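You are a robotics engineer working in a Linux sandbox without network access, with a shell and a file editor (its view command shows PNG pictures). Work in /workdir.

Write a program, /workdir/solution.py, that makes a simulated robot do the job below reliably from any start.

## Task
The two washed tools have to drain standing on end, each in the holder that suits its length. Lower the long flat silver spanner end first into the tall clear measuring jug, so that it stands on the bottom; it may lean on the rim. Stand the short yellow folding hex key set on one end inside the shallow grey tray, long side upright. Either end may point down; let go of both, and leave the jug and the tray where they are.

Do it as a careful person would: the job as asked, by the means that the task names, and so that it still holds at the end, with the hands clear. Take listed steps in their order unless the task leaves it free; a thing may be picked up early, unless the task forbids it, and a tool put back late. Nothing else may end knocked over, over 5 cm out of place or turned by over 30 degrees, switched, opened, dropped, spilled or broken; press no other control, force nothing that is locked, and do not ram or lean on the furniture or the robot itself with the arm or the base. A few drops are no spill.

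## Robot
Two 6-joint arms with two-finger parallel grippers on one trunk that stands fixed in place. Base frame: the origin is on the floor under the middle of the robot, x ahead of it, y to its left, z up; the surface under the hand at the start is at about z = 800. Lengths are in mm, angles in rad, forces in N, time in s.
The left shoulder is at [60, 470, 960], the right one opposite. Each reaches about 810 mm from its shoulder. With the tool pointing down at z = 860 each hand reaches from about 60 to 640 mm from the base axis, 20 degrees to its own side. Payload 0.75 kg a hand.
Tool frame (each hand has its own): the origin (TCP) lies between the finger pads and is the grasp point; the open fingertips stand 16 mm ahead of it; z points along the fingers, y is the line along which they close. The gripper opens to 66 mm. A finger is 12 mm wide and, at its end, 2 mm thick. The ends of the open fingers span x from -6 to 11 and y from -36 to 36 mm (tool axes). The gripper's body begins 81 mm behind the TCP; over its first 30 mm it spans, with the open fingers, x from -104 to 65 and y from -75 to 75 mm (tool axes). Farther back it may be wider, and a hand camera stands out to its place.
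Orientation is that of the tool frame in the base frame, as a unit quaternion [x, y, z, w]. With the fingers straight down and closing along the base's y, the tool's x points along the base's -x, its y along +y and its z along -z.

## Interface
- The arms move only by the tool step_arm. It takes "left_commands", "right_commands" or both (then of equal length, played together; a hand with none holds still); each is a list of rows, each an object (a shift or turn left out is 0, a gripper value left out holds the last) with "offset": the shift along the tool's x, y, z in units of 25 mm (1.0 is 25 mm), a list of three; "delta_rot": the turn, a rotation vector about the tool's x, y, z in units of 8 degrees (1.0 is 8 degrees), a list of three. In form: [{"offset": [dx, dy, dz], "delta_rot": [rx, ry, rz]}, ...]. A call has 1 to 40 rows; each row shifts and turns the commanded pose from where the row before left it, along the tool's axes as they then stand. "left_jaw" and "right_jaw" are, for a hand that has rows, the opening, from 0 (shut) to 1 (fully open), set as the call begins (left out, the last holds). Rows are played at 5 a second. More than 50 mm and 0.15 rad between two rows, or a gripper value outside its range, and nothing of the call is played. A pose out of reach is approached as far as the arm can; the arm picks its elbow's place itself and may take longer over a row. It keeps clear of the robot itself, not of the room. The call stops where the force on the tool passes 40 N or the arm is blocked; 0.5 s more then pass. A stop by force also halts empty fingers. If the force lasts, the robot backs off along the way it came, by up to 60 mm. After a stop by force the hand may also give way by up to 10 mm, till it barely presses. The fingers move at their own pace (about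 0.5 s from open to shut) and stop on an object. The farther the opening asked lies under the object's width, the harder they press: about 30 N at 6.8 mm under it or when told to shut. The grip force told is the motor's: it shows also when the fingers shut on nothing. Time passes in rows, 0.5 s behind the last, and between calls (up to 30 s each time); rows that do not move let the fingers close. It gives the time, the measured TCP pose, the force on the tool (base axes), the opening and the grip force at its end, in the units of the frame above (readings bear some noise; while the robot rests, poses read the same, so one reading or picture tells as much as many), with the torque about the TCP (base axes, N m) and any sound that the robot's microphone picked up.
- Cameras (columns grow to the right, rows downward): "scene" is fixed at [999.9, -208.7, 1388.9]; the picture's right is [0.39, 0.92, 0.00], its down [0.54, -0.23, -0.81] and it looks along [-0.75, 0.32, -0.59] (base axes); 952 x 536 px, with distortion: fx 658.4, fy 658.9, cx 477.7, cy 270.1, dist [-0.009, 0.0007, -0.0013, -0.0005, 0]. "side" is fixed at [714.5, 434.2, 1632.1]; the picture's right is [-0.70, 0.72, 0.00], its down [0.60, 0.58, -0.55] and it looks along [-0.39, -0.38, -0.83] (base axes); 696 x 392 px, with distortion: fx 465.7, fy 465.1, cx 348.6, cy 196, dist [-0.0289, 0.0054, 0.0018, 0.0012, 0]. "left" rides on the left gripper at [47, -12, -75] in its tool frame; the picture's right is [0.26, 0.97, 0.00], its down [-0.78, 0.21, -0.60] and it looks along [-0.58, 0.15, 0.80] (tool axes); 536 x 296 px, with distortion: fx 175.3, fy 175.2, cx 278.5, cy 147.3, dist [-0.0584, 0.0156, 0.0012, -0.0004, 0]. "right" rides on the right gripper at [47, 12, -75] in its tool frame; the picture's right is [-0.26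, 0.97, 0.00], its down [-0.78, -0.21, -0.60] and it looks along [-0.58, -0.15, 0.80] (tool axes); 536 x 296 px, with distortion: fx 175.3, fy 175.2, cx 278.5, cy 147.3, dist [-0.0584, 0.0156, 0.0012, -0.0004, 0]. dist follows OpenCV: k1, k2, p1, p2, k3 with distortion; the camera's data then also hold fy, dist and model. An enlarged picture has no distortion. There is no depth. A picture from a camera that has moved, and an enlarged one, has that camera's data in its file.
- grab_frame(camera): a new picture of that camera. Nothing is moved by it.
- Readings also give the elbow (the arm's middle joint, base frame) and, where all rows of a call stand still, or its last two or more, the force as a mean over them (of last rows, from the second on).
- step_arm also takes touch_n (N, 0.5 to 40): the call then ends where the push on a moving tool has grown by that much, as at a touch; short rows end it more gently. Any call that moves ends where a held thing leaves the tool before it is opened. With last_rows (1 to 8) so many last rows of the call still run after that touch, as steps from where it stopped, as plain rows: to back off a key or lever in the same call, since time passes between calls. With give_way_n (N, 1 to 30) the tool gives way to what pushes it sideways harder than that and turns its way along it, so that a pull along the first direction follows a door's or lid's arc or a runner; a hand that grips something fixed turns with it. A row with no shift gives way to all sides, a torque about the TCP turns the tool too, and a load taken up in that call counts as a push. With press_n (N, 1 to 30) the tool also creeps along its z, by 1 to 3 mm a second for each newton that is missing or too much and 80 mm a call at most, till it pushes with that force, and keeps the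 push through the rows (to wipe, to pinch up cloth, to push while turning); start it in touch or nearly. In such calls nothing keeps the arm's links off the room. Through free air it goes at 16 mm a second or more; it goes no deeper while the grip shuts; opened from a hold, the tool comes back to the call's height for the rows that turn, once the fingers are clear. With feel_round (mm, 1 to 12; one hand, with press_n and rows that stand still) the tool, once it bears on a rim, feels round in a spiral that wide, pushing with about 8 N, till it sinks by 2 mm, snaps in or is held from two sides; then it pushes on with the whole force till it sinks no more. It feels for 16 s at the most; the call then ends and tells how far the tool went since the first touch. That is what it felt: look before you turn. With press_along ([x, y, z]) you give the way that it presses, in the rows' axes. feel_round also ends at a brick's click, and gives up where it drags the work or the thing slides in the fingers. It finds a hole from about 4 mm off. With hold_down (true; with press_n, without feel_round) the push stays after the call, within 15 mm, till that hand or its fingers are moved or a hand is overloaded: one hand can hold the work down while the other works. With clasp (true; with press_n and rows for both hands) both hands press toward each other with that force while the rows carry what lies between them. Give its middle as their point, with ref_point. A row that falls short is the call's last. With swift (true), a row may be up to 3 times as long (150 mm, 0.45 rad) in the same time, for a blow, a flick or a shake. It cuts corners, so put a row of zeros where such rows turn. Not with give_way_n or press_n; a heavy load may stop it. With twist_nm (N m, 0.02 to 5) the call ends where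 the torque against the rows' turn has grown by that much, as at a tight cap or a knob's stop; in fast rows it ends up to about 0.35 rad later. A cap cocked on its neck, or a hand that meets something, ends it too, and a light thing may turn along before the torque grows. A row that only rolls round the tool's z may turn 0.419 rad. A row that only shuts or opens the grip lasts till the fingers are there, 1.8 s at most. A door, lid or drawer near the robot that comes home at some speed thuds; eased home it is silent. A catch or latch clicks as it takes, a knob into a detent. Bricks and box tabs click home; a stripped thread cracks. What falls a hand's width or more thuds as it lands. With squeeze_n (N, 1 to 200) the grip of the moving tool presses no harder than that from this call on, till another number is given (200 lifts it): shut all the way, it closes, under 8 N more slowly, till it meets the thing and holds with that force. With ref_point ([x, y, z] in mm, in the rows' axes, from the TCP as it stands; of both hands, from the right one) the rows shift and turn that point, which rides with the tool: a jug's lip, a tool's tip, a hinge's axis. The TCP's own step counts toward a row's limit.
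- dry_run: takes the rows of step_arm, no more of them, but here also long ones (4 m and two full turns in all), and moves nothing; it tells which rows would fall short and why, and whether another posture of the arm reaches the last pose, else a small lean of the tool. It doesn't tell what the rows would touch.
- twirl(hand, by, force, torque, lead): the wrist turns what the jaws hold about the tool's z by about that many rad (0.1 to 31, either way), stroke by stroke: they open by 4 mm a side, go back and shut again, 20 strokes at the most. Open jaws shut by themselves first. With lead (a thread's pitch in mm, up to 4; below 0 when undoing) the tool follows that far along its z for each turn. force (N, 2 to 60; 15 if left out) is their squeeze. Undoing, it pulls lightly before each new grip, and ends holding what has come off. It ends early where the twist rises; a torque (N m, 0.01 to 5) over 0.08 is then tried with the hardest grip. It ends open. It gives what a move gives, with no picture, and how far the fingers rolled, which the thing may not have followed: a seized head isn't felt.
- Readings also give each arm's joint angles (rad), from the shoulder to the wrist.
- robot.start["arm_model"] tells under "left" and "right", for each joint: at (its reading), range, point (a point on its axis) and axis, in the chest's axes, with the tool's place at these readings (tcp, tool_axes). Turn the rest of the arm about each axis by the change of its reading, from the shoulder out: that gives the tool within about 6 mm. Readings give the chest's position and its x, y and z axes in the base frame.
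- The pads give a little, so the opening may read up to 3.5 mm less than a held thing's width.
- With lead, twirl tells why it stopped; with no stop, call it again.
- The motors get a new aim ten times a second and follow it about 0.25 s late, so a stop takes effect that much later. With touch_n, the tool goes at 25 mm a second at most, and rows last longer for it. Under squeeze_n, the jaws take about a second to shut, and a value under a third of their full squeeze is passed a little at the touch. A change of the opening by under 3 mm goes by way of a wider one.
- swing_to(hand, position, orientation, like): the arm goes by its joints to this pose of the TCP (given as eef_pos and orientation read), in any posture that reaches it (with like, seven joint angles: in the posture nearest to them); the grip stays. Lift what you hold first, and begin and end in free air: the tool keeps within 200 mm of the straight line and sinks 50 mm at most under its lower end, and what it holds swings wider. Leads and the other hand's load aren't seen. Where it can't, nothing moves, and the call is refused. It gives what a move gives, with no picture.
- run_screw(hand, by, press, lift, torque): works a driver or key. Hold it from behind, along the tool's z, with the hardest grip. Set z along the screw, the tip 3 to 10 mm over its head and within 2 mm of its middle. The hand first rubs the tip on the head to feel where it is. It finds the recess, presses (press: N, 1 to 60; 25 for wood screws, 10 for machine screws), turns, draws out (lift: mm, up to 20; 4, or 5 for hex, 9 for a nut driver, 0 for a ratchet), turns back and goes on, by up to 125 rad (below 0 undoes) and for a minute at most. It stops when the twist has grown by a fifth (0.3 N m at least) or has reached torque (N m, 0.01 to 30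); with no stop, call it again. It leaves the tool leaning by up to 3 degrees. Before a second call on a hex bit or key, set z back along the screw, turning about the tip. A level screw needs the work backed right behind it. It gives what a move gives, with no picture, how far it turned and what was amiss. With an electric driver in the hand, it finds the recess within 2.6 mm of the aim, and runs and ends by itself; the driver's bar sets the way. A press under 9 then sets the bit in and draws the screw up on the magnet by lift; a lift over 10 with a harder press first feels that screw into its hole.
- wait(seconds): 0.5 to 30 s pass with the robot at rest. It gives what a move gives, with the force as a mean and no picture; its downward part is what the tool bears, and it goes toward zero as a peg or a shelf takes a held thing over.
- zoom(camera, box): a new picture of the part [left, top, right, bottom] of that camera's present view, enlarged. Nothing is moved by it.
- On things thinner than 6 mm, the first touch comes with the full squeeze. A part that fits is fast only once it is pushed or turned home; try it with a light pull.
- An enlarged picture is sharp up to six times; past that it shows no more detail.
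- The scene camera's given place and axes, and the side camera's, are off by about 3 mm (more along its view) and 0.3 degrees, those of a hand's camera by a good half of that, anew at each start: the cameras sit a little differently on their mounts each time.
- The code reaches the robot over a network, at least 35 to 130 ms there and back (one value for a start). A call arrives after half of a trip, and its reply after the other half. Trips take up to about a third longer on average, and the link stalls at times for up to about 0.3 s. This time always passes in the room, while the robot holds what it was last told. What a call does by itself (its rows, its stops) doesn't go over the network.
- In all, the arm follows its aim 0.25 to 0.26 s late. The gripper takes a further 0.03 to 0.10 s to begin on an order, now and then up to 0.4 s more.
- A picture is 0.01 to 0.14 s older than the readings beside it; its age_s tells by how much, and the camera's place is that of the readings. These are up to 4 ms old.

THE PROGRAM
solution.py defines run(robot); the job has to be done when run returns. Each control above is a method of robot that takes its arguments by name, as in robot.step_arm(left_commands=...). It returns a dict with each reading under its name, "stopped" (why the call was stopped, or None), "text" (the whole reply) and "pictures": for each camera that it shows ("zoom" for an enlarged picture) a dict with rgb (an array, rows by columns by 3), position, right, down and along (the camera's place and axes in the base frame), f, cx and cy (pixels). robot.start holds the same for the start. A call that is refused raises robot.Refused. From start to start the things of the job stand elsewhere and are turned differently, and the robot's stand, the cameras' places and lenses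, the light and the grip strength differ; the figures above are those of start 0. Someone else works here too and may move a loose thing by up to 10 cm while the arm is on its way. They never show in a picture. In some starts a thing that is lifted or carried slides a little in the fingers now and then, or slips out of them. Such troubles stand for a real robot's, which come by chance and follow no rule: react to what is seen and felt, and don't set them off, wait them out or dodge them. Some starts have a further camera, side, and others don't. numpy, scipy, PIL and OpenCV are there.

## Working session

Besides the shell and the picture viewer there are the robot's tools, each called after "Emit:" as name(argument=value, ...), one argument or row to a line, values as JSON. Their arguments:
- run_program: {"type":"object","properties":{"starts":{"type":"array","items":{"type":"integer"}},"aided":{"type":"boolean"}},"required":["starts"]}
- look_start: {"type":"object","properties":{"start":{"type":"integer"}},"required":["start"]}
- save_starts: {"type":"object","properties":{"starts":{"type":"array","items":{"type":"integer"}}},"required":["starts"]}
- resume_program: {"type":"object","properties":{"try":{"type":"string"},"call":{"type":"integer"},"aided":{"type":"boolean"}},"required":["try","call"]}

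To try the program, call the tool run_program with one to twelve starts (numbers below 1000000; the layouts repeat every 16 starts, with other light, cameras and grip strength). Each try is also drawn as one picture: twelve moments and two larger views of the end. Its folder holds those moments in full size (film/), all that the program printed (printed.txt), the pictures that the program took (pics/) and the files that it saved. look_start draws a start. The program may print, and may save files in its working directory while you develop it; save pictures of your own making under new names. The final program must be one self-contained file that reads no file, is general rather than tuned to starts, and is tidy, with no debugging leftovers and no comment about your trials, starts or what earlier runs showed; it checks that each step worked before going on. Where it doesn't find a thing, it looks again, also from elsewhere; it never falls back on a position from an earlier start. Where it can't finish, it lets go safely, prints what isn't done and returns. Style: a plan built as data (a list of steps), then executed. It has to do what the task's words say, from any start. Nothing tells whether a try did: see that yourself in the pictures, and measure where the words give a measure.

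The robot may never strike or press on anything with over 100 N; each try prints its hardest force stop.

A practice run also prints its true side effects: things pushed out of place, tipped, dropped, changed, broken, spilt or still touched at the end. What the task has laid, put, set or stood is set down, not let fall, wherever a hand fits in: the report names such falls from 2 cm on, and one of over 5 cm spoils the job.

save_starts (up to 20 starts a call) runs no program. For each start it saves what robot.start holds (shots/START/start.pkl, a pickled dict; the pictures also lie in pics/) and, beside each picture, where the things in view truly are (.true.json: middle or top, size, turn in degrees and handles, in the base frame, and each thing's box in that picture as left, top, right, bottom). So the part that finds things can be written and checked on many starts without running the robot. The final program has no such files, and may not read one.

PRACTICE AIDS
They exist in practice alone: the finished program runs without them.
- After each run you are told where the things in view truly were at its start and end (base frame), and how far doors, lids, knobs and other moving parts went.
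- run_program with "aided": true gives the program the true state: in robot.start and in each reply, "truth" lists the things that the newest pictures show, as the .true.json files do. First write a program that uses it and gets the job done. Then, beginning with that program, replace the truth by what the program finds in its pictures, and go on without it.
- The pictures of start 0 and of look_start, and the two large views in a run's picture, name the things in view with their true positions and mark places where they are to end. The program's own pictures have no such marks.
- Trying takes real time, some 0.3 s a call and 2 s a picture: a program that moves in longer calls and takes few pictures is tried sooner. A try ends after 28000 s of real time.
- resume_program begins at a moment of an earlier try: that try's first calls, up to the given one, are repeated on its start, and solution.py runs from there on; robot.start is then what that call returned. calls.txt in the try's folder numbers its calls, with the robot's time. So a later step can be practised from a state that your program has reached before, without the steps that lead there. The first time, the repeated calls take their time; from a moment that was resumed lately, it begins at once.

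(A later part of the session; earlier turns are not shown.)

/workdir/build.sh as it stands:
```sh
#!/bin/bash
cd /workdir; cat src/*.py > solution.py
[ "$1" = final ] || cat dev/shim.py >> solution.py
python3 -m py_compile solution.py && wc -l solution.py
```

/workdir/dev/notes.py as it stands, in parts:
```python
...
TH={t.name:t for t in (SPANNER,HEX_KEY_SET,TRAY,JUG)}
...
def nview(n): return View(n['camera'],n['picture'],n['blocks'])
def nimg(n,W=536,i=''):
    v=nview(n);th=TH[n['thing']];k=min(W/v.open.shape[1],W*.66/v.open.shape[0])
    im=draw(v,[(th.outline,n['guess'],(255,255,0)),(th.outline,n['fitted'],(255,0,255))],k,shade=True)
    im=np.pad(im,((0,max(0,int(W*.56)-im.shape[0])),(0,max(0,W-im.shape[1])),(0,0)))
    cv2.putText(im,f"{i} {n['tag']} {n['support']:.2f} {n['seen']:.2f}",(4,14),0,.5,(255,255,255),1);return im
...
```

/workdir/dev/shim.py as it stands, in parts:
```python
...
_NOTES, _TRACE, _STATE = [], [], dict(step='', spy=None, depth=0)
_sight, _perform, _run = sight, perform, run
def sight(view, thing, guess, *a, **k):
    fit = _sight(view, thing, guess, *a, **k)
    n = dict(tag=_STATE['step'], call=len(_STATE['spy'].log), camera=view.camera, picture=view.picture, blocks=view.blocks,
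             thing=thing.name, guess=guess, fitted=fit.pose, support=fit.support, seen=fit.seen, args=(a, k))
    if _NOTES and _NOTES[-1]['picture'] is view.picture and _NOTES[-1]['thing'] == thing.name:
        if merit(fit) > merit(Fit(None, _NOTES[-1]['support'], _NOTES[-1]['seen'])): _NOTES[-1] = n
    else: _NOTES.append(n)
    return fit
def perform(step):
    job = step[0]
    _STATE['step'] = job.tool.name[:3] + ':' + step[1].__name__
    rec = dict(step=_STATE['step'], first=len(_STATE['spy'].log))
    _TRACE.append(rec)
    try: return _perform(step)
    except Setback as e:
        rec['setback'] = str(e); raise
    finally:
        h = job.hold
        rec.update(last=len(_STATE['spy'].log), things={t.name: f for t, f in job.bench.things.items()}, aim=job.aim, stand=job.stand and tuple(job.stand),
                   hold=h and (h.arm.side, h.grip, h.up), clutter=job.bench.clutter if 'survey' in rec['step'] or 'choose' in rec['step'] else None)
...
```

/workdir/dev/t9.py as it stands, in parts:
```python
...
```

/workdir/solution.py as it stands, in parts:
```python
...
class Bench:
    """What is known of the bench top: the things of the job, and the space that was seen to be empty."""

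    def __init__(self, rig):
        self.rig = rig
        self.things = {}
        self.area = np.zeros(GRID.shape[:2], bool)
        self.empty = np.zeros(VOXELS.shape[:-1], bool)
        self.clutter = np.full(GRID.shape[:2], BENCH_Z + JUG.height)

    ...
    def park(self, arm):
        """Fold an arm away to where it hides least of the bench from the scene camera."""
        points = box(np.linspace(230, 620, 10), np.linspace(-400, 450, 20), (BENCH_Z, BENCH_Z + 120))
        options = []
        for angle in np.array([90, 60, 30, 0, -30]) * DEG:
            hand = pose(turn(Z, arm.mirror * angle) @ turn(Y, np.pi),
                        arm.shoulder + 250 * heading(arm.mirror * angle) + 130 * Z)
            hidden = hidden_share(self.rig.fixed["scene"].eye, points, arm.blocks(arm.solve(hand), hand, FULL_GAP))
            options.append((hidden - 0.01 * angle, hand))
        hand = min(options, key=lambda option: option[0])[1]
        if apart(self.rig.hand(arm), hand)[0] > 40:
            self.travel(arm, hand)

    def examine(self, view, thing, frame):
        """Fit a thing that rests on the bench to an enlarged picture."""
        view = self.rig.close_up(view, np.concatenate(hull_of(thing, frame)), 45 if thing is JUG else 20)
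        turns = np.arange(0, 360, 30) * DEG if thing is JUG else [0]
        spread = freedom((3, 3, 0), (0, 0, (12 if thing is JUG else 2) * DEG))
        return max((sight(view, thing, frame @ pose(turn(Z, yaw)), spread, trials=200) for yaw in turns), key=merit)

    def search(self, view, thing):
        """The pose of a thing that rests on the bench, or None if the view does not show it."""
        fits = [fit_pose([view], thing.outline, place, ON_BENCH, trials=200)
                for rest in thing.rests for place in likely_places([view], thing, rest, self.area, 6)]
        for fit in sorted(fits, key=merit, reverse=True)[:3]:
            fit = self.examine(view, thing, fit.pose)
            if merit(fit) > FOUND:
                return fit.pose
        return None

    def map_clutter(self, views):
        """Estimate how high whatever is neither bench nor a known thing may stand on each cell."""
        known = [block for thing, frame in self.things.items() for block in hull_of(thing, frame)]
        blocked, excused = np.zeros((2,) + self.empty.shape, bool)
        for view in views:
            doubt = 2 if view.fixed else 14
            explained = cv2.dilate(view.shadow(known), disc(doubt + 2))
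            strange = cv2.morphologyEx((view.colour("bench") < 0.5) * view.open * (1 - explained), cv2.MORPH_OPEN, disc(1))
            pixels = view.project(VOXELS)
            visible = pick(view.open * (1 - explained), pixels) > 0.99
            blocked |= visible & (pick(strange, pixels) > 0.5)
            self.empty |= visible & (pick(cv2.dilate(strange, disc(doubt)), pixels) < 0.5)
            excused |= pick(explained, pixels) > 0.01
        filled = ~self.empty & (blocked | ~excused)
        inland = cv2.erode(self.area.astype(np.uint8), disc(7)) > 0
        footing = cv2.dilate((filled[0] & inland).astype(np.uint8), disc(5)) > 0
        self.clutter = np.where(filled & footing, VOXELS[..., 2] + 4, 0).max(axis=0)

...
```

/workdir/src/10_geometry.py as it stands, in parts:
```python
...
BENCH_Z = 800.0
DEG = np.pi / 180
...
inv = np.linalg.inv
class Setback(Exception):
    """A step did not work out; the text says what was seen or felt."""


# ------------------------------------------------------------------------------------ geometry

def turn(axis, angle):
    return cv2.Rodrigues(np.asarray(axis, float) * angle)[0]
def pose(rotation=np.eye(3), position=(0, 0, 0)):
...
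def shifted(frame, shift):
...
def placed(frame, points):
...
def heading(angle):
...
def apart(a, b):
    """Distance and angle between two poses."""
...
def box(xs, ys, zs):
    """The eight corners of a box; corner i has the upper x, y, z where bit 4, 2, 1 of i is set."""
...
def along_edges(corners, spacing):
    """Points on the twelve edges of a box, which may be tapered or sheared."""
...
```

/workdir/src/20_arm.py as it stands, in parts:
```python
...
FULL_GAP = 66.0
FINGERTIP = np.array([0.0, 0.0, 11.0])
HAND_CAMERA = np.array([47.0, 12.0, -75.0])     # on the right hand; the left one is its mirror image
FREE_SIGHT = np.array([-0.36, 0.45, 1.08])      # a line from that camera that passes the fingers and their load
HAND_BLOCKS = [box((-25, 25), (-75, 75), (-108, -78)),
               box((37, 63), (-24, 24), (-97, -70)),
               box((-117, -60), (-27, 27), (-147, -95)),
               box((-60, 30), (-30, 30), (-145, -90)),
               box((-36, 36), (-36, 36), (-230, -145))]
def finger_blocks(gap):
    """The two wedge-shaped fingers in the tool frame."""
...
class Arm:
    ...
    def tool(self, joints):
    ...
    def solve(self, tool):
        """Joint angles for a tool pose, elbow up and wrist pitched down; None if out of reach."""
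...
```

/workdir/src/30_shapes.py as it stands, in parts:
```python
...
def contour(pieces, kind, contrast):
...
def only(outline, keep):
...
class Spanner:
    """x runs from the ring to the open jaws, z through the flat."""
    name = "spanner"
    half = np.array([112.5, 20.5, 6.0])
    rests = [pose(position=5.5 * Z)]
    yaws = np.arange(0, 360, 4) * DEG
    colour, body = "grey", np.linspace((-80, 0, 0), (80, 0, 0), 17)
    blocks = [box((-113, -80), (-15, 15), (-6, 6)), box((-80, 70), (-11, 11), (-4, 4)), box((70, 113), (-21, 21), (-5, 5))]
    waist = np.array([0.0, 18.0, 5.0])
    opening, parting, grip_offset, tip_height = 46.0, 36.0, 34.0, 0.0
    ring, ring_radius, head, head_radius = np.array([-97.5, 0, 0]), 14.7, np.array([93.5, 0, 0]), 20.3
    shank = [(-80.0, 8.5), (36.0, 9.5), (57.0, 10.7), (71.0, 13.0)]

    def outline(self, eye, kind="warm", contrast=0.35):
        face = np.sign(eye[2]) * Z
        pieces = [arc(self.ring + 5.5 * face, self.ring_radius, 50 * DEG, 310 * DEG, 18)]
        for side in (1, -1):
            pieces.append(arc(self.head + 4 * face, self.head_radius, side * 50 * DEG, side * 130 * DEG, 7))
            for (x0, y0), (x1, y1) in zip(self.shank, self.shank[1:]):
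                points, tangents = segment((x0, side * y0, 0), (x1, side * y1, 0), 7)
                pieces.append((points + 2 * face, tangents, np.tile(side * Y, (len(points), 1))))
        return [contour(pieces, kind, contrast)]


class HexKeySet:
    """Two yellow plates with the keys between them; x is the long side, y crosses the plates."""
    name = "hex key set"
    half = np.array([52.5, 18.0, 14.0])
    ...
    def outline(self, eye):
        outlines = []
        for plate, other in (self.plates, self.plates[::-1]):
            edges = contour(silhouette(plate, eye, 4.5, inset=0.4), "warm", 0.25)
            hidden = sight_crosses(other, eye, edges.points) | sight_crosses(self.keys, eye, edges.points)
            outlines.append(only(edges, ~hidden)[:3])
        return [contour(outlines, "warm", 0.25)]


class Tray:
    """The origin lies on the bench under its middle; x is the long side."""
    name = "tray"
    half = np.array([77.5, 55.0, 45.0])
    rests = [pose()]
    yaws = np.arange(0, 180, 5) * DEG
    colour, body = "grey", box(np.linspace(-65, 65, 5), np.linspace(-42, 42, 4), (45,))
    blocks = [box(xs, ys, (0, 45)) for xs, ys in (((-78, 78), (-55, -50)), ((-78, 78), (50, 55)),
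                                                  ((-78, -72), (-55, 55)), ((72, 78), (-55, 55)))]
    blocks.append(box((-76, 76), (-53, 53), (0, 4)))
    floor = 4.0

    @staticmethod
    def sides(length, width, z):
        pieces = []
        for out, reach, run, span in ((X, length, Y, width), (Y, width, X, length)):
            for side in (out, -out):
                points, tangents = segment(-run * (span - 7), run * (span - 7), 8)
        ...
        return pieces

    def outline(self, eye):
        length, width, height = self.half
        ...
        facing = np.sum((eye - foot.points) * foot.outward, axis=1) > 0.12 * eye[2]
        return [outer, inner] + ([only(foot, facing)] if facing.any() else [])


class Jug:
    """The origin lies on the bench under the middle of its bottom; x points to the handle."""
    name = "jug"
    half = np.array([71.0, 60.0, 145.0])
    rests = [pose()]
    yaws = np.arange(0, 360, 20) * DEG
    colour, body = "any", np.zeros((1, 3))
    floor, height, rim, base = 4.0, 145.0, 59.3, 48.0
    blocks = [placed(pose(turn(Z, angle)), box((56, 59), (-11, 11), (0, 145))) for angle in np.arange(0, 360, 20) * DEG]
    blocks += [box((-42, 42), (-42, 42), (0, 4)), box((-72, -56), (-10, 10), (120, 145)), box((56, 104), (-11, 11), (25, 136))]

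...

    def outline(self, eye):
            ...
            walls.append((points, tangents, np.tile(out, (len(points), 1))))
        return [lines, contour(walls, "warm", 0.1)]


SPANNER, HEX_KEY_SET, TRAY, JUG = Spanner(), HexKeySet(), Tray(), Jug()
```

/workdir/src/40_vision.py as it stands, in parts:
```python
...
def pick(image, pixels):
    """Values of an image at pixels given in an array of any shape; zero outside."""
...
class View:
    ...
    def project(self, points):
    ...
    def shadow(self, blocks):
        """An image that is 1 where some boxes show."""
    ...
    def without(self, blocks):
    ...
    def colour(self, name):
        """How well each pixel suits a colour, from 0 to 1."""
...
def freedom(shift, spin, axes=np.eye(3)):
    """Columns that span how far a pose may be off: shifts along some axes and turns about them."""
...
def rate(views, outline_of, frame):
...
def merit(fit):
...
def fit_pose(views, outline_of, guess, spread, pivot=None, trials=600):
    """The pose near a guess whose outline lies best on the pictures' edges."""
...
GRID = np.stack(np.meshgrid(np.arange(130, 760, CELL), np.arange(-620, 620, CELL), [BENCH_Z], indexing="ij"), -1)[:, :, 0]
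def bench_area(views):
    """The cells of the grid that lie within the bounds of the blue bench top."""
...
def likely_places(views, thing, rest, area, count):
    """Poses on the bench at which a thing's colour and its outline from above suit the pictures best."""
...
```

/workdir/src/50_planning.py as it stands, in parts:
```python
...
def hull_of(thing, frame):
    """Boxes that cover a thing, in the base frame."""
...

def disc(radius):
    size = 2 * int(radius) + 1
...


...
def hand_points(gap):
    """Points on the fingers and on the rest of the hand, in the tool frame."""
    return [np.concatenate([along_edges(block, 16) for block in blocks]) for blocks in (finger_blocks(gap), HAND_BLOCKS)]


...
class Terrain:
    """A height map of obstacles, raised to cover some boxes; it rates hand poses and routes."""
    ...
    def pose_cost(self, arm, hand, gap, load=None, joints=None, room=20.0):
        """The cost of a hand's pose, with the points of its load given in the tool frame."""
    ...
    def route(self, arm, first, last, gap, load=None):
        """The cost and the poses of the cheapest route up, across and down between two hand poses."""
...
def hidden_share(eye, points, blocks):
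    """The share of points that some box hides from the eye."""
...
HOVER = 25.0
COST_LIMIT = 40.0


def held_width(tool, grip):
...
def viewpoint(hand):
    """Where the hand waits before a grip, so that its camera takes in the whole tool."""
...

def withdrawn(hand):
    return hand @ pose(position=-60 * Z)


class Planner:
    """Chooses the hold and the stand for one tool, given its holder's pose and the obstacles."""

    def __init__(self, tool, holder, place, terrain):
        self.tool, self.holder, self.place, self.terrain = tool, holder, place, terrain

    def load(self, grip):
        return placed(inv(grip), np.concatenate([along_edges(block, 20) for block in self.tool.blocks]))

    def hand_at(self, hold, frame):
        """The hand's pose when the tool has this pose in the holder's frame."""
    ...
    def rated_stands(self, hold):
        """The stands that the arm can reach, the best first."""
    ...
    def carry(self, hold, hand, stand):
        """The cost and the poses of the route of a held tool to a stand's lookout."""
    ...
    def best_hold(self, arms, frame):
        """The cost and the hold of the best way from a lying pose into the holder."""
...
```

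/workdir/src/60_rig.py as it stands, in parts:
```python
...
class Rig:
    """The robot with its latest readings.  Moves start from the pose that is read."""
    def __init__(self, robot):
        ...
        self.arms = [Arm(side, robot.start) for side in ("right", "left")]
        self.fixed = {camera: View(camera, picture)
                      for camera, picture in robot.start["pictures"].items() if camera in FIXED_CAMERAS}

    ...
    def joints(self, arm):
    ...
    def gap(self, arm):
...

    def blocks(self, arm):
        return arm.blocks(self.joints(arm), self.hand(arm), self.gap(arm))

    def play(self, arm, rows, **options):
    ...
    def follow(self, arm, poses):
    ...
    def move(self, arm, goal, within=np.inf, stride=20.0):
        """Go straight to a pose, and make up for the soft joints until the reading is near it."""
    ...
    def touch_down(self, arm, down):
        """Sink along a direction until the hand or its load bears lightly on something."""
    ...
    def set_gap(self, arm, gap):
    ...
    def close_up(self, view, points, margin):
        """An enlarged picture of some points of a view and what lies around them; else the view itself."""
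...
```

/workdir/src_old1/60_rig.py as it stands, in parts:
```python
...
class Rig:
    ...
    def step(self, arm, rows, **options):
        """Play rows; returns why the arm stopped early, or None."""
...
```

View /workdir/pics/a.png

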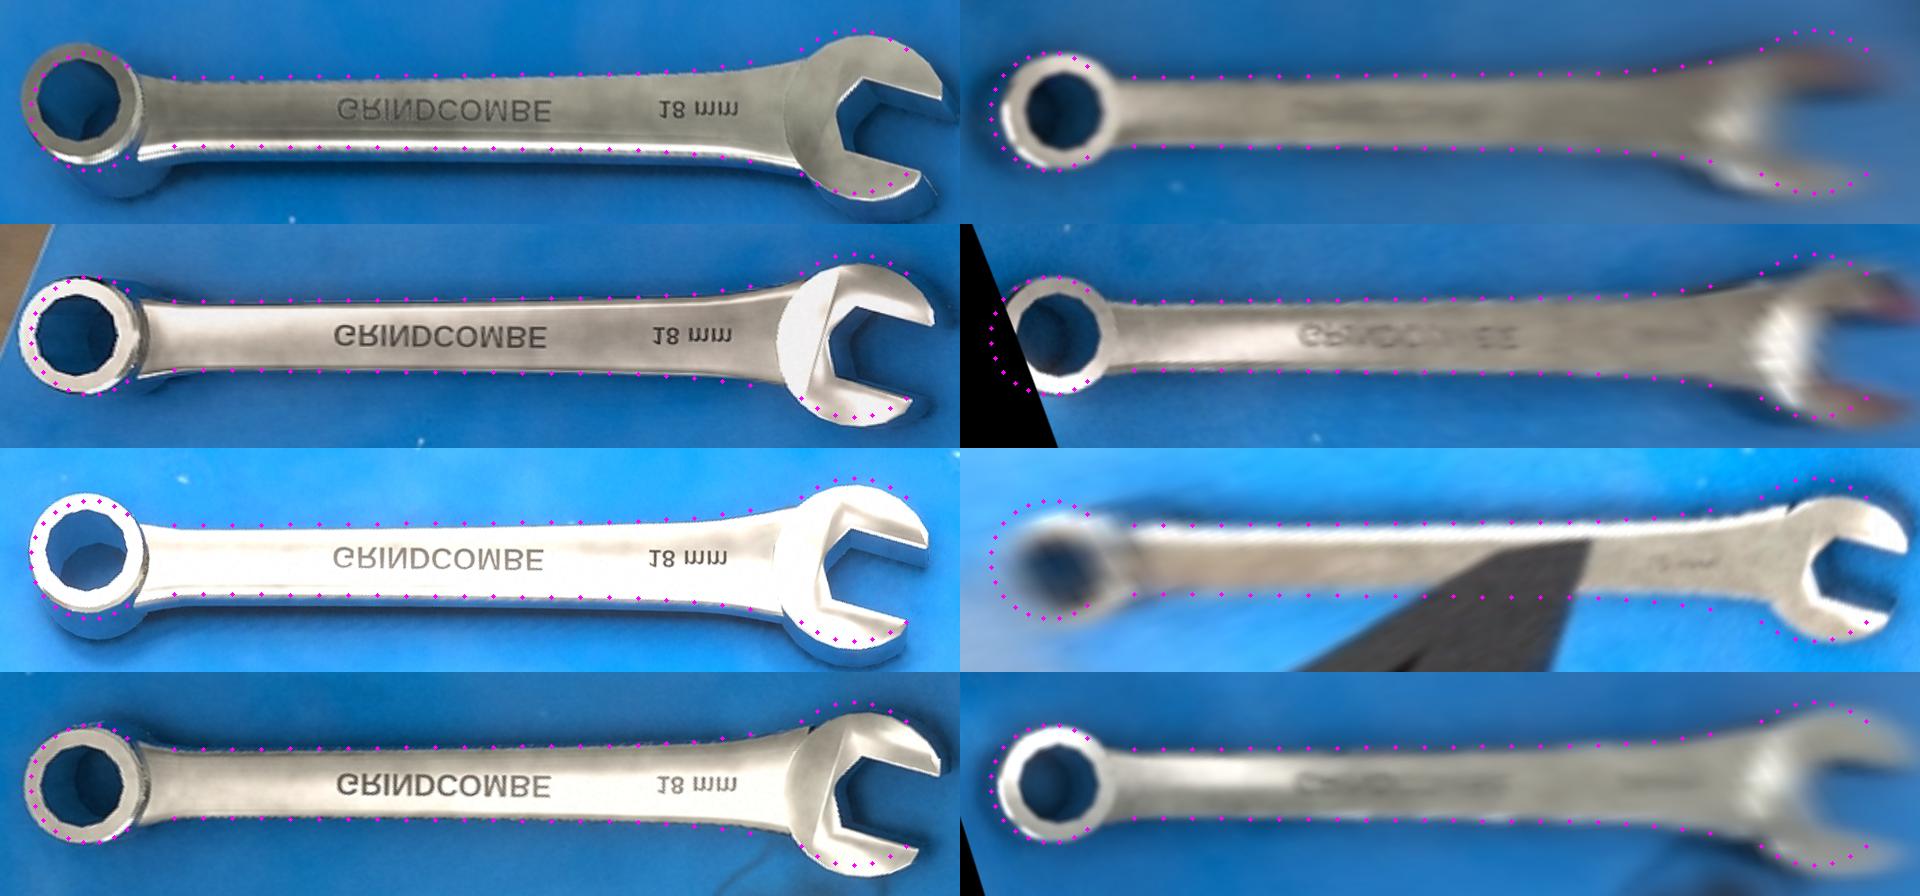

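```bash
cd /workdir; cp -r src src_old2
python3 - <<'EOF'
import re
def sub(path,a,b,n=1):
    s=open(path).read(); assert s.count(a)>=1,(path,a); open(path,'w').write(s.replace(a,b) if n==0 else s.replace(a,b,n))
sub('src/10_geometry.py','''    """A step did not work out; the text says what was seen or felt."""
''','''    """A step did not work out; the text says what was seen or felt."""


class BadGrip(Setback):
    """The tool cannot be brought into its holder the way it is held."""
''')
sub('src/20_arm.py','''FREE_SIGHT = np.array([-0.36, 0.45, 1.08])      # a line from that camera that passes the fingers and their load
''','''FREE_SIGHT = np.array([-0.36, 0.45, 1.08])      # a line from that camera that passes the fingers and their load
WIDE_SIGHT = np.array([-0.68, -0.15, 0.72])     # the middle of what that camera sees above the fingers
''')
sub('src/30_shapes.py','np.array([93.5, 0, 0]), 20.3','np.array([94.0, 1.8, 0]), 20.3')
sub('src/30_shapes.py','''        return [contour(pieces, kind, contrast)]
''','''        return [contour(pieces, kind, contrast)]

    def outline_aloft(self, eye):
        """Off the bench the bare metal mirrors any colour, so every kind of edge counts."""
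        return self.outline(eye, "any", 0.25)
''')
sub('src/30_shapes.py','''        return [contour(outlines, "warm", 0.25)]
''','''        return [contour(outlines, "warm", 0.25)]

    outline_aloft = outline
''')
sub('src/30_shapes.py','''        return [outer, inner] + ([only(foot, facing)] if facing.any() else [])
''','''        return [outer, inner] + ([only(foot, facing)] if facing.any() else [])

    def stances(self, tool):
        """Poses in which a tool may stand in the tray, each with how far it may be off."""
        for foot in box((-45, -15, 15, 45), (-18, 18), (self.floor,)):
            for yaw in np.arange(0, 180, 30) * DEG:
                axes = turn(Z, yaw) @ turn(Y, -90 * DEG)
                yield pose(axes, placed(pose(axes, foot), tool.half * X)), freedom((8, 9, 1), (0, 0, 9 * DEG))

    def contains(self, foot):
        return np.all(abs(foot[:2]) < self.half[:2] - 20)
''')
sub('src/30_shapes.py','''        return [lines, contour(walls, "warm", 0.1)]
''','''        return [lines, contour(walls, "warm", 0.1)]

    def stances(self, tool):
        """Poses in which a tool may lean in the jug, each with how far it may be off."""
        for yaw, end in itertools.product(np.arange(0, 360, 20) * DEG, (0, np.pi)):
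            foot = pose(turn(Z, yaw) @ turn(Y, -57 * DEG), (self.floor + 1) * Z - (self.base - 8) * heading(yaw))
            yield foot @ pose(turn(Z, end), tool.half * X), freedom(3, 3 * DEG)

    def contains(self, foot):
        return np.hypot(*foot[:2]) < self.base
''')
s=open('src/50_planning.py').read()
s=s.replace('''def disc(radius):''','''def edge_points(blocks, spacing):
    return np.concatenate([along_edges(block, spacing) for block in blocks])


def disc(radius):''')
s=s.replace('''    return [np.concatenate([along_edges(block, 16) for block in blocks]) for blocks in (finger_blocks(gap), HAND_BLOCKS)]''','''    return edge_points(finger_blocks(gap), 16), edge_points(HAND_BLOCKS, 16)''')
s=s.replace('''        return placed(inv(grip), np.concatenate([along_edges(block, 20) for block in self.tool.blocks]))''','''        return edge_points(hull_of(self.tool, inv(grip)), 20)''')
s=s.replace('''COST_LIMIT = 40.0
''','''EASY_COST = 18.0        # a way that costs less touches nothing that is known or unseen
COST_LIMIT = 40.0
''')
s=s.replace('''def withdrawn(hand):
    return hand @ pose(position=-60 * Z)
''','''def withdrawn(hand):
    return hand @ pose(position=-60 * Z)


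def overlooks(arm, spot):
    """Poses of a hand whose camera looks down on a spot of the bench, the steepest view first."""
    outward = np.arctan2(*(spot - arm.shoulder)[1::-1])
    for lean, height in itertools.product(np.array([36, 24, 12, 0, -12]) * DEG, (320, 370)):
        axes = turn(Z, outward) @ turn(Y, np.pi + lean)
        ray = axes @ (WIDE_SIGHT * (1, arm.mirror, 1))
        yield pose(axes, spot + ray * height / ray[2] - axes @ (HAND_CAMERA * (1, arm.mirror, 1)))
''')
open('src/50_planning.py','w').write(s)
s=open('src/60_rig.py').read()
s=s.replace('''        self.fixed = {camera''','''        self.loads = {arm: [] for arm in self.arms}     # boxes that cover what each hand holds, in its frame
        self.fixed = {camera''')
s=s.replace('''    def blocks(self, arm):
        return arm.blocks(self.joints(arm), self.hand(arm), self.gap(arm))
''','''    def load_blocks(self, arm):
        return [placed(self.hand(arm), block) for block in self.loads[arm]]

    def blocks(self, arm):
        return arm.blocks(self.joints(arm), self.hand(arm), self.gap(arm)) + self.load_blocks(arm)

    def pause(self):
        self.reading = self.robot.wait(seconds=1)
''')
open('src/60_rig.py','w').write(s)
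EOF
cat > src/65_bench.py <<'EOF'
# --------------------------------------------------------------------------------------- bench

VOXELS = GRID + np.arange(4, 100, 8)[:, None, None, None] * Z
SEARCH_SPOTS = box((420,), (-230, 20, 280), (BENCH_Z,))
ON_BENCH = freedom((4, 4, 0), (0, 0, 4 * DEG))
ARM_ERROR = freedom(13, 3.5 * DEG)
FOUND, GONE, STANDING = 0.6, 0.45, 0.7


def sight(view, outline_of, guess, spread, pivot=None, trials=2000):
    """Fit an outline to one view."""
    return fit_pose([view], outline_of, guess, spread, pivot, trials)


def settled(frame, rest):
    """A measured pose, put level on the bench."""
    base = frame @ inv(rest)
    return pose(turn(Z, np.arctan2(base[1, 0], base[0, 0])), (*frame[:2, 3], BENCH_Z)) @ rest


class Bench:
    """What is known of the bench top: the things of the job, and the space that was seen to be empty."""

    def __init__(self, rig):
        self.rig = rig
        self.things = {}
        self.area = np.zeros(GRID.shape[:2], bool)
        self.empty = np.zeros(VOXELS.shape[:-1], bool)
        self.clutter = np.zeros(GRID.shape[:2])

    def terrain(self, arm=None, without=None, aloft=False):
        """The obstacles for an arm, the other arm among them; aloft, the jug may stand anywhere."""
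        blocks = [block for thing, frame in self.things.items() if thing is not without for block in hull_of(thing, frame)]
        blocks += [block for other in self.rig.arms if arm not in (None, other) for block in self.rig.blocks(other)]
        return Terrain(np.maximum(self.clutter, aloft * (BENCH_Z + JUG.height)), blocks)

    def travel(self, arm, goal, aloft=False):
        """Take a hand and its load to a pose, clear of all obstacles."""
        load = edge_points(self.rig.loads[arm], 20) if self.rig.loads[arm] else None
        _, poses = self.terrain(arm, aloft=aloft).route(arm, self.rig.hand(arm), goal, self.rig.gap(arm), load)
        self.rig.follow(arm, poses)

    def park(self, arm):
        """Fold an arm away to where it hides least of the bench from the scene camera."""
        points = box(np.linspace(230, 620, 10), np.linspace(-400, 450, 20), (BENCH_Z, BENCH_Z + 120))
        options = []
        for angle in np.array([90, 60, 30, 0, -30]) * DEG:
            hand = pose(turn(Z, arm.mirror * angle) @ turn(Y, np.pi),
                        arm.shoulder + 250 * heading(arm.mirror * angle) + 130 * Z)
            hidden = hidden_share(self.rig.fixed["scene"].eye, points, arm.blocks(arm.solve(hand), hand, FULL_GAP))
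            options.append((hidden - 0.01 * angle, hand))
        hand = min(options, key=lambda option: option[0])[1]
        if apart(self.rig.hand(arm), hand)[0] > 40:
            self.travel(arm, hand, aloft=True)

    def overlook(self, spot):
        """Bring an empty hand's camera over a spot; returns that arm, or None if neither gets there."""
        for arm in sorted(self.rig.arms, key=lambda arm: np.linalg.norm(spot - arm.shoulder)):
            terrain = self.terrain(arm, aloft=True)
            for hand in overlooks(arm, spot):
                if not self.rig.loads[arm] and terrain.pose_cost(arm, hand, FULL_GAP, room=50) < 2:
                    self.travel(arm, hand, aloft=True)
                    return arm
        return None

    def look_around(self, spots, satisfies):
        """Look with the fixed cameras, then with the hands' over some spots, until the views satisfy."""
        for arm in self.rig.arms:
            self.park(arm)
        satisfied = satisfies([self.rig.view(camera) for camera in self.rig.fixed])
        for spot in spots:
            arm = None if satisfied else self.overlook(spot * (1, 1, 0) + BENCH_Z * Z)
            if arm:
                satisfied = satisfies([self.rig.view(arm.side)])
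                self.park(arm)
        return satisfied

    def examine(self, view, thing, frame):
        """Fit a thing that rests on the bench to an enlarged picture."""
        view = self.rig.close_up(view, np.concatenate(hull_of(thing, frame)), 45 if thing is JUG else 20)
        turns = np.arange(0, 360, 30) * DEG if thing is JUG else [0]
        lift, tilt = (0, 0) if view.fixed else (6, 2 * DEG)
        spread = freedom((3, 3, lift), (tilt, tilt, (12 if thing is JUG else 2) * DEG))
        return max((sight(view, thing.outline, frame @ pose(turn(Z, yaw)), spread, trials=200) for yaw in turns), key=merit)

    def search(self, view, thing):
        """The pose of a thing that rests on the bench, or None if the view does not show it."""
        fits = [(fit_pose([view], thing.outline, place, ON_BENCH, trials=200), rest)
                for rest in thing.rests for place in likely_places([view], thing, rest, self.area, 6)]
        for fit, rest in sorted(fits, key=lambda entry: -merit(entry[0]))[:3]:
            fit = self.examine(view, thing, fit.pose)
            if merit(fit) > FOUND:
                return settled(fit.pose, rest)
        return None

    def search_holder(self, view, tool, holder):
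        """The pose of a tool that stands in its holder, or None if the view does not show it so."""
        place = self.things[holder]
        stances = list(holder.stances(tool))
        view = self.rig.close_up(view, np.concatenate([placed(place @ frame, box(*zip(-tool.half, tool.half)))
                                                       for frame, _ in stances]), 10)
        seen = sight(view, holder.outline, place, ON_BENCH if view.fixed else ARM_ERROR, None if view.fixed else view.eye)
        fit = max((sight(view, tool.outline_aloft, seen.pose @ frame, spread, trials=150) for frame, spread in stances), key=merit)
        return place @ inv(seen.pose) @ fit.pose if merit(fit) > STANDING else None

    def has_gone(self, thing):
        """Whether a fixed camera that has a thing's place in view finds it empty."""
        for view in self.rig.fixed.values():
            fit = self.examine(view, thing, self.things[thing])
            if fit.seen > 0.5:
                return fit.support < GONE
        return False

    def map_clutter(self, views):
        """Estimate how high whatever is neither bench nor a known thing may stand on each cell."""
        known = [block for thing, frame in self.things.items() for block in hull_of(thing, frame)]
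        for view in views:
            doubt = 2 if view.fixed else 14
            explained = cv2.dilate(view.shadow(known), disc(doubt + 2))
            strange = cv2.morphologyEx((view.colour("bench") < 0.5) * view.open * (1 - explained), cv2.MORPH_OPEN, disc(1))
            pixels = view.project(VOXELS)
            visible = pick(view.open * (1 - explained), pixels) > 0.99
            self.empty |= visible & (pick(cv2.dilate(strange, disc(doubt)), pixels) < 0.5)
            if view.fixed:
                self.hints[view.camera] = visible & (pick(strange, pixels) > 0.5), pick(explained, pixels) > 0.01
        blocked, excused = np.any(list(self.hints.values()), axis=0)
        filled = ~self.empty & (blocked | ~excused)
        inland = cv2.erode(self.area.astype(np.uint8), disc(7)) > 0
        footing = cv2.dilate((filled[0] & inland).astype(np.uint8), disc(5)) > 0
        self.clutter = np.where(filled & footing, VOXELS[..., 2] + 4, 0).max(axis=0)

    def take_in(self, views, wanted):
        """Look for those of some things that are missing; returns whether all of them are known now."""
        if views[0].fixed:
            self.area |= bench_area(views)
        for thing, view in itertools.product(wanted, views):
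            frame = None if thing in self.things else self.search(view, thing)
            if frame is not None:
                self.things[thing] = frame
        self.map_clutter(views)
        return all(thing in self.things for thing in wanted)


EOF
sed -i 's/^        self.clutter = np.zeros(GRID.shape\[:2\])$/&\n        self.hints = {}     # for each fixed camera, the voxels in line with something strange, and with a known thing/' src/65_bench.py
```

```text
(no output)
```

```bash
cd /workdir; cat > src/70_steps.py <<'EOF'
# --------------------------------------------------------------------------------------- steps

CONFIRMED, PLAUSIBLE = 0.6, 0.4
FAR_OFF = 32.0      # more than the arm's own error


class Job:
    """The steps that take one tool into its holder, and what they have found out so far."""

    def __init__(self, rig, bench, tool, holder):
        self.rig, self.bench, self.tool, self.holder = rig, bench, tool, holder
        self.planner = self.hold = self.stand = None
        self.aim = None         # the pose of the thing that the hand approaches, as the hand's camera tells it
        self.berth = None       # where the tool was taken from
        self.doubted = {}       # where each thing was believed to be when it last seemed to have been moved
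        self.setbacks, self.done = 0, False

    @property
    def arm(self):
        return self.hold.arm

    @property
    def hand(self):
        return self.rig.hand(self.arm)

    @property
    def held(self):
        return self.hand @ inv(self.hold.grip)

    def holding(self):
        return self.hold is not None and bool(self.rig.loads[self.arm]) and self.rig.gap(self.arm) > 1.5

    def grips_evenly(self):
        return abs(self.rig.gap(self.arm) - held_width(self.tool, self.hold.grip)) < 5

    def note_grip(self, frame):
        self.hold = self.hold._replace(grip=inv(frame) @ self.hand)
        self.rig.loads[self.arm] = hull_of(self.tool, inv(self.hold.grip))

    def doubt(self, thing):
        """Have a thing looked for anew, unless that was done before and it had stayed in place."""
        place, earlier = self.bench.things[thing], self.doubted.get(thing)
        if earlier is None or apart(place, earlier)[0] > 12:
            self.doubted[thing] = place
            raise Setback(f"the {thing.name} seems to have been moved")

    def take_aim(self, view, thing, spread):
        """Correct the aim by what the hand's camera shows, if it shows enough."""
        if rate([view], thing.outline, self.aim).seen < 0.25:
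            return
        fit = sight(view, thing.outline, self.aim, spread, self.hand[:3, 3])
        if fit.support < PLAUSIBLE:
            raise Setback(f"the hand's camera does not show the {thing.name} where it was")
        if fit.support < CONFIRMED or apart(fit.pose, self.aim)[0] > FAR_OFF:
            self.doubt(thing)
        self.aim = fit.pose

    def watch_load(self):
        """Measure how the tool sits in the fingers; returns the picture with the tool masked."""
        if not self.holding():
            raise Setback(f"the {self.tool.name} has left the fingers")
        view = self.rig.view(self.arm.side)
        play = freedom((5, 2, 4), np.array([1.5, 5, 1.5]) * DEG, self.hand[:3, :3])
        fit = sight(view, self.tool.outline_aloft, self.held, play, placed(self.hand, FINGERTIP))
        if fit.support > PLAUSIBLE:
            self.note_grip(fit.pose)
        elif not self.grips_evenly():
            raise BadGrip(f"the {self.tool.name} sits askew in the fingers")
        return view.without(self.rig.load_blocks(self.arm))

    def find(self, things):
        """Find things anew; a loaded arm stays where it is if the fixed cameras see past it."""
        for thing in things:
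            self.bench.things.pop(thing, None)
        wanted = things + [thing for thing in THINGS if thing not in self.bench.things and not self.holding()]

        def satisfies(views):
            self.bench.take_in(views, wanted)
            return all(thing in self.bench.things for thing in things)

        if not (self.holding() and satisfies([self.rig.view(camera) for camera in self.rig.fixed])
                or self.bench.look_around(SEARCH_SPOTS, satisfies)):
            raise Setback(f"the {next(thing for thing in things if thing not in self.bench.things).name} was not found")

    def update_planner(self):
        self.planner = Planner(self.tool, self.holder, self.bench.things[self.holder], self.bench.terrain(without=self.tool))

    def survey(self):
        self.find([self.tool, self.holder])

    def find_holder(self):
        self.find([self.holder])
        self.update_planner()

    def choose_hold(self):
        """Plan the way; where unseen parts of the bench make it tight, look at them first."""
        cost = np.inf

        def satisfies(views):
            nonlocal cost
            self.bench.map_clutter(views)
            self.update_planner()
            cost, self.hold = self.planner.best_hold(self.rig.arms, self.bench.things[self.tool])
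            return cost < EASY_COST

        self.bench.look_around([self.bench.things[thing][:3, 3] for thing in (self.tool, self.holder)], satisfies)
        if cost > COST_LIMIT:
            raise Setback(f"no arm has room to take the {self.tool.name} to the {self.holder.name}")

    def reach_for_tool(self):
        self.aim = self.bench.things[self.tool]
        self.bench.travel(self.arm, viewpoint(self.aim @ self.hold.grip))
        self.take_aim(self.rig.view(self.arm.side), self.tool, ARM_ERROR)

    def straddle_tool(self):
        self.rig.move(self.arm, shifted(self.aim @ self.hold.grip, (self.tool.waist[2] + 17) * Z))
        self.rig.set_gap(self.arm, self.tool.opening)
        self.take_aim(self.rig.view(self.arm.side), self.tool, 0.3 * ARM_ERROR)
        self.rig.move(self.arm, shifted(self.aim @ self.hold.grip, 2 * Z), stride=7)
        if self.tool.tip_height == 0:
            self.rig.touch_down(self.arm, -Z)
        self.take_aim(self.rig.view(self.arm.side), self.tool, 0.3 * ARM_ERROR)
        miss = placed(self.hand, FINGERTIP) - placed(self.aim @ self.hold.grip, FINGERTIP)
        if np.any(abs(miss @ self.aim[:3, :3]) > (15, 14, 14)):
            raise Setback(f"the fingers do not straddle the {self.tool.name}")

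    def grip_tool(self):
        self.rig.set_gap(self.arm, 0)
        if not self.grips_evenly():
            raise Setback(f"the fingers missed the {self.tool.name}")
        self.berth = self.aim
        self.note_grip(self.aim)
        del self.bench.things[self.tool]

    def lift_tool(self):
        self.rig.move(self.arm, shifted(self.hand, 60 * Z), stride=10)
        self.watch_load()

    def carry_to_holder(self):
        options = [(*self.planner.carry(self.hold, self.hand, stand), stand) for stand in self.planner.rated_stands(self.hold)[:6]]
        cost, poses, self.stand = min(options, key=lambda option: option[0], default=(np.inf, None, None))
        if cost > 1.5 * COST_LIMIT:
            raise BadGrip(f"there is no room to stand the {self.tool.name} in the {self.holder.name} with this grip")
        self.rig.follow(self.arm, poses)
        self.rig.move(self.arm, self.planner.hand_at(self.hold, self.stand.lookout))
        self.aim = self.bench.things[self.holder]
        self.take_aim(self.watch_load(), self.holder, ARM_ERROR)

    def approach(self, frame):
        """Move the tool to a pose in the holder's frame, and look at both again."""
        self.rig.move(self.arm, self.aim @ frame @ self.hold.grip, within=6, stride=12)
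        self.take_aim(self.watch_load(), self.holder, 0.4 * ARM_ERROR)

    def hover_over_holder(self):
        if self.planner.terrain.pose_cost(self.arm, self.planner.hand_at(self.hold, self.stand.target), self.tool.parting) > COST_LIMIT:
            raise Setback(f"the {self.tool.name} has shifted too far in the fingers")
        self.approach(self.stand.entry)
        if self.bench.has_gone(self.holder):
            self.doubt(self.holder)

    def lower_into_holder(self):
        for height in (35, 12):
            self.approach(shifted(self.stand.target, height * Z))
        self.rig.touch_down(self.arm, -self.aim[:3, 2])
        self.take_aim(self.watch_load(), self.holder, 0.2 * ARM_ERROR)
        frame = inv(self.aim) @ self.held
        foot = placed(frame, -self.tool.half[0] * self.hold.up)
        lean = np.arccos(np.clip(frame[:3, :3] @ self.hold.up @ self.stand.target[:3, :3] @ self.hold.up, -1, 1))
        if not self.holder.contains(foot) or abs(foot[2] - self.holder.floor) > 18 or lean > self.holder.leeway:
            raise Setback(f"the {self.tool.name} does not stand well on the bottom of the {self.holder.name}")

    def let_go(self):
        self.bench.things[self.tool] = self.bench.things[self.holder] @ inv(self.aim) @ self.held
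        self.back_off()

    def check_standing(self):
        def satisfies(views):
            for view in views:
                frame = self.bench.search_holder(view, self.tool, self.holder)
                if frame is not None:
                    self.bench.things[self.tool] = frame
                    return True
            return False

        place = self.bench.things[self.holder][:3, 3]
        self.done = self.bench.look_around([place, place + 80 * X], satisfies)
        if not self.done:
            raise Setback(f"the {self.tool.name} is not seen standing in the {self.holder.name}")

    def put_back(self):
        if self.holding():
            hand = self.berth @ self.hold.grip
            self.bench.travel(self.arm, shifted(hand, 60 * Z))
            self.rig.move(self.arm, shifted(hand, 20 * Z), stride=10)
            self.rig.touch_down(self.arm, -Z)

    def back_off(self):
        """Open the fingers and draw them away from whatever stands between them."""
        if self.hold is not None:
            self.rig.loads[self.arm] = []
            self.rig.set_gap(self.arm, self.tool.parting)
            if self.hand[2, 3] < BENCH_Z + 230:
                self.rig.move(self.arm, withdrawn(self.hand), stride=12)
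            self.rig.set_gap(self.arm, FULL_GAP)

    def clear_away(self):
        for arm in self.rig.arms:
            self.bench.park(arm)


# ---------------------------------------------------------------------------------------- plan

Step = namedtuple("Step", "job action")

FETCH = [Job.survey, Job.choose_hold, Job.reach_for_tool, Job.straddle_tool, Job.grip_tool, Job.lift_tool]
DELIVER = [Job.carry_to_holder, Job.hover_over_holder, Job.lower_into_holder, Job.let_go, Job.check_standing]
RELEASE = [Job.put_back, Job.back_off]
PATIENCE = 7


def remedy(step, setback):
    """The actions with which a job goes on after a setback."""
    job = step.job
    if job.setbacks > PATIENCE:
        return RELEASE + [Job.clear_away] if job.setbacks < PATIENCE + 4 else []
    if job.holding() and not isinstance(setback, BadGrip) and step.action not in RELEASE:
        return [Job.find_holder] + DELIVER
    if not job.holding() and step.action in (Job.hover_over_holder, Job.lower_into_holder, Job.let_go):
        return [Job.back_off, Job.check_standing]
    return RELEASE + FETCH + DELIVER


def perform(step):
    step.action(step.job)


def execute(plan, rig):
    """Run the steps; after a setback, a remedy takes the place of what is left of that job."""
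    while plan:
        step, *plan = plan
        try:
            perform(step)
        except Setback as setback:
            print(f"{step.job.tool.name}, {step.action.__name__.replace('_', ' ')}: {setback}")
            rig.pause()
            step.job.setbacks += 1
            plan = ([Step(step.job, action) for action in remedy(step, setback)]
                    + [later for later in plan if later.job is not step.job])


def run(robot):
    rig = Rig(robot)
    bench = Bench(rig)
    jobs = [Job(rig, bench, SPANNER, JUG), Job(rig, bench, HEX_KEY_SET, TRAY)]
    execute([Step(job, action) for job in jobs for action in FETCH + DELIVER], rig)
    for job in jobs:
        print(f"{'Done' if job.done else 'NOT done'}: stand the {job.tool.name} in the {job.holder.name}.")
EOF
python3 - <<'EOF'
def sub(path,a,b):
    s=open(path).read(); assert s.count(a)==1,(path,a); open(path,'w').write(s.replace(a,b))
sub('src/30_shapes.py','SPANNER, HEX_KEY_SET, TRAY, JUG = Spanner(), HexKeySet(), Tray(), Jug()','SPANNER, JUG, HEX_KEY_SET, TRAY = THINGS = Spanner(), Jug(), HexKeySet(), Tray()')
sub('src/30_shapes.py','''    floor = 4.0
''','''    floor, leeway = 4.0, 7 * DEG
''')
sub('src/30_shapes.py','''    floor, height, rim, base = 4.0, 145.0, 59.3, 48.0
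''','''    floor, leeway = 4.0, 20 * DEG
    height, rim, base = 145.0, 59.3, 48.0
''')
s=open('dev/shim.py').read()
s=s.replace('''def sight(view, thing, guess, *a, **k):
    fit = _sight(view, thing, guess, *a, **k)
''','''def sight(view, outline_of, guess, *a, **k):
    fit = _sight(view, outline_of, guess, *a, **k); thing = outline_of.__self__
''').replace("thing=thing.name, guess","thing=thing.name, fn=outline_of.__name__, guess")
s=s.replace("except Setback as e:\n        rec['setback'] = str(e); raise","except Setback as e:\n        rec['setback'] = str(e); print('call', len(_STATE['spy'].log), end=' '); raise")
s=s.replace("_sight, _perform, _run = sight, perform, run","""_sight, _perform, _run = sight, perform, run
_best_hold = Planner.best_hold
def _bh(self, *a):
    r = _best_hold(self, *a); _TRACE[-1].setdefault('costs', []).append(round(float(r[0]), 1)); return r
Planner.best_hold = _bh""")
open('dev/shim.py','w').write(s)
s=open('dev/notes.py').read()
s=s.replace("[(th.outline,n['guess'],(255,255,0)),(th.outline,n['fitted'],(255,0,255))]","[(fn,n['guess'],(255,255,0)),(fn,n['fitted'],(255,0,255))]").replace("v=nview(n);th=TH[n['thing']];","v=nview(n);fn=getattr(TH[n['thing']],n.get('fn','outline'));")
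open('dev/notes.py','w').write(s)
EOF
./build.sh; python3 dev/t9.py | grep 12_13
```

```text
1368 solution.py
12_13 7 lift_ 0.62 d[-0.  1. -1.] r[-0.  3.  0.] | 0.96 d[-0.  0. -0.] r[0. 3. 0.] | 0.90 d[-0.  0. -0.] r[-0.  3.  0.]
12_13 8 carry 0.44 d[ 2.  0. -2.] r[-0. -0.  0.] | 0.89 d[ 2.  2. -8.] r[ 0. -4. -1.] | 0.75 d[ 4.  2. -8.] r[-0. -3. -1.]
12_13 11 lower 0.19 d[ 1. -2. -3.] r[-0. -2.  0.] | 0.92 d[  5.   1. -15.] r[  0. -10.  -0.] | 0.90 d[  5.   0. -14.] r[ -0. -10.  -0.]
12_13 14 lower 0.25 d[  6.  -1. -10.] r[-0. -9. -0.] | 0.89 d[  6.   0. -14.] r[ -0. -10.  -0.] | 0.85 d[  6.   0. -14.] r[ -0. -10.  -0.]
12_13 16 lower 0.25 d[  6.  -1. -10.] r[-0. -8.  1.] | 0.94 d[  4.   0. -12.] r[-0. -8.  0.] | 0.84 d[  6.   1. -13.] r[ -0. -10.  -0.]
12_13 18 lower 0.17 d[ 4. -1. -8.] r[-0. -7. -1.] | 0.87 d[  6.   1. -13.] r[ 0. -8. -0.] | 0.82 d[  6.   1. -13.] r[-0. -8. -0.]
```

```bash
cd /workdir; python3 - <<'EOF'
def sub(path,a,b):
    s=open(path).read(); assert s.count(a)==1,(path,a); open(path,'w').write(s.replace(a,b))
sub('src/70_steps.py','''        self.bench.look_around([self.bench.things[thing][:3, 3] for thing in (self.tool, self.holder)], satisfies)
''','''        if not satisfies([]):
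            self.bench.look_around([self.bench.things[thing][:3, 3] for thing in (self.tool, self.holder)], satisfies)
''')
EOF
./build.sh; python3 -m pyflakes solution.py 2>&1 | head
```

```text
1369 solution.py
python3.13: No module named pyflakes
```

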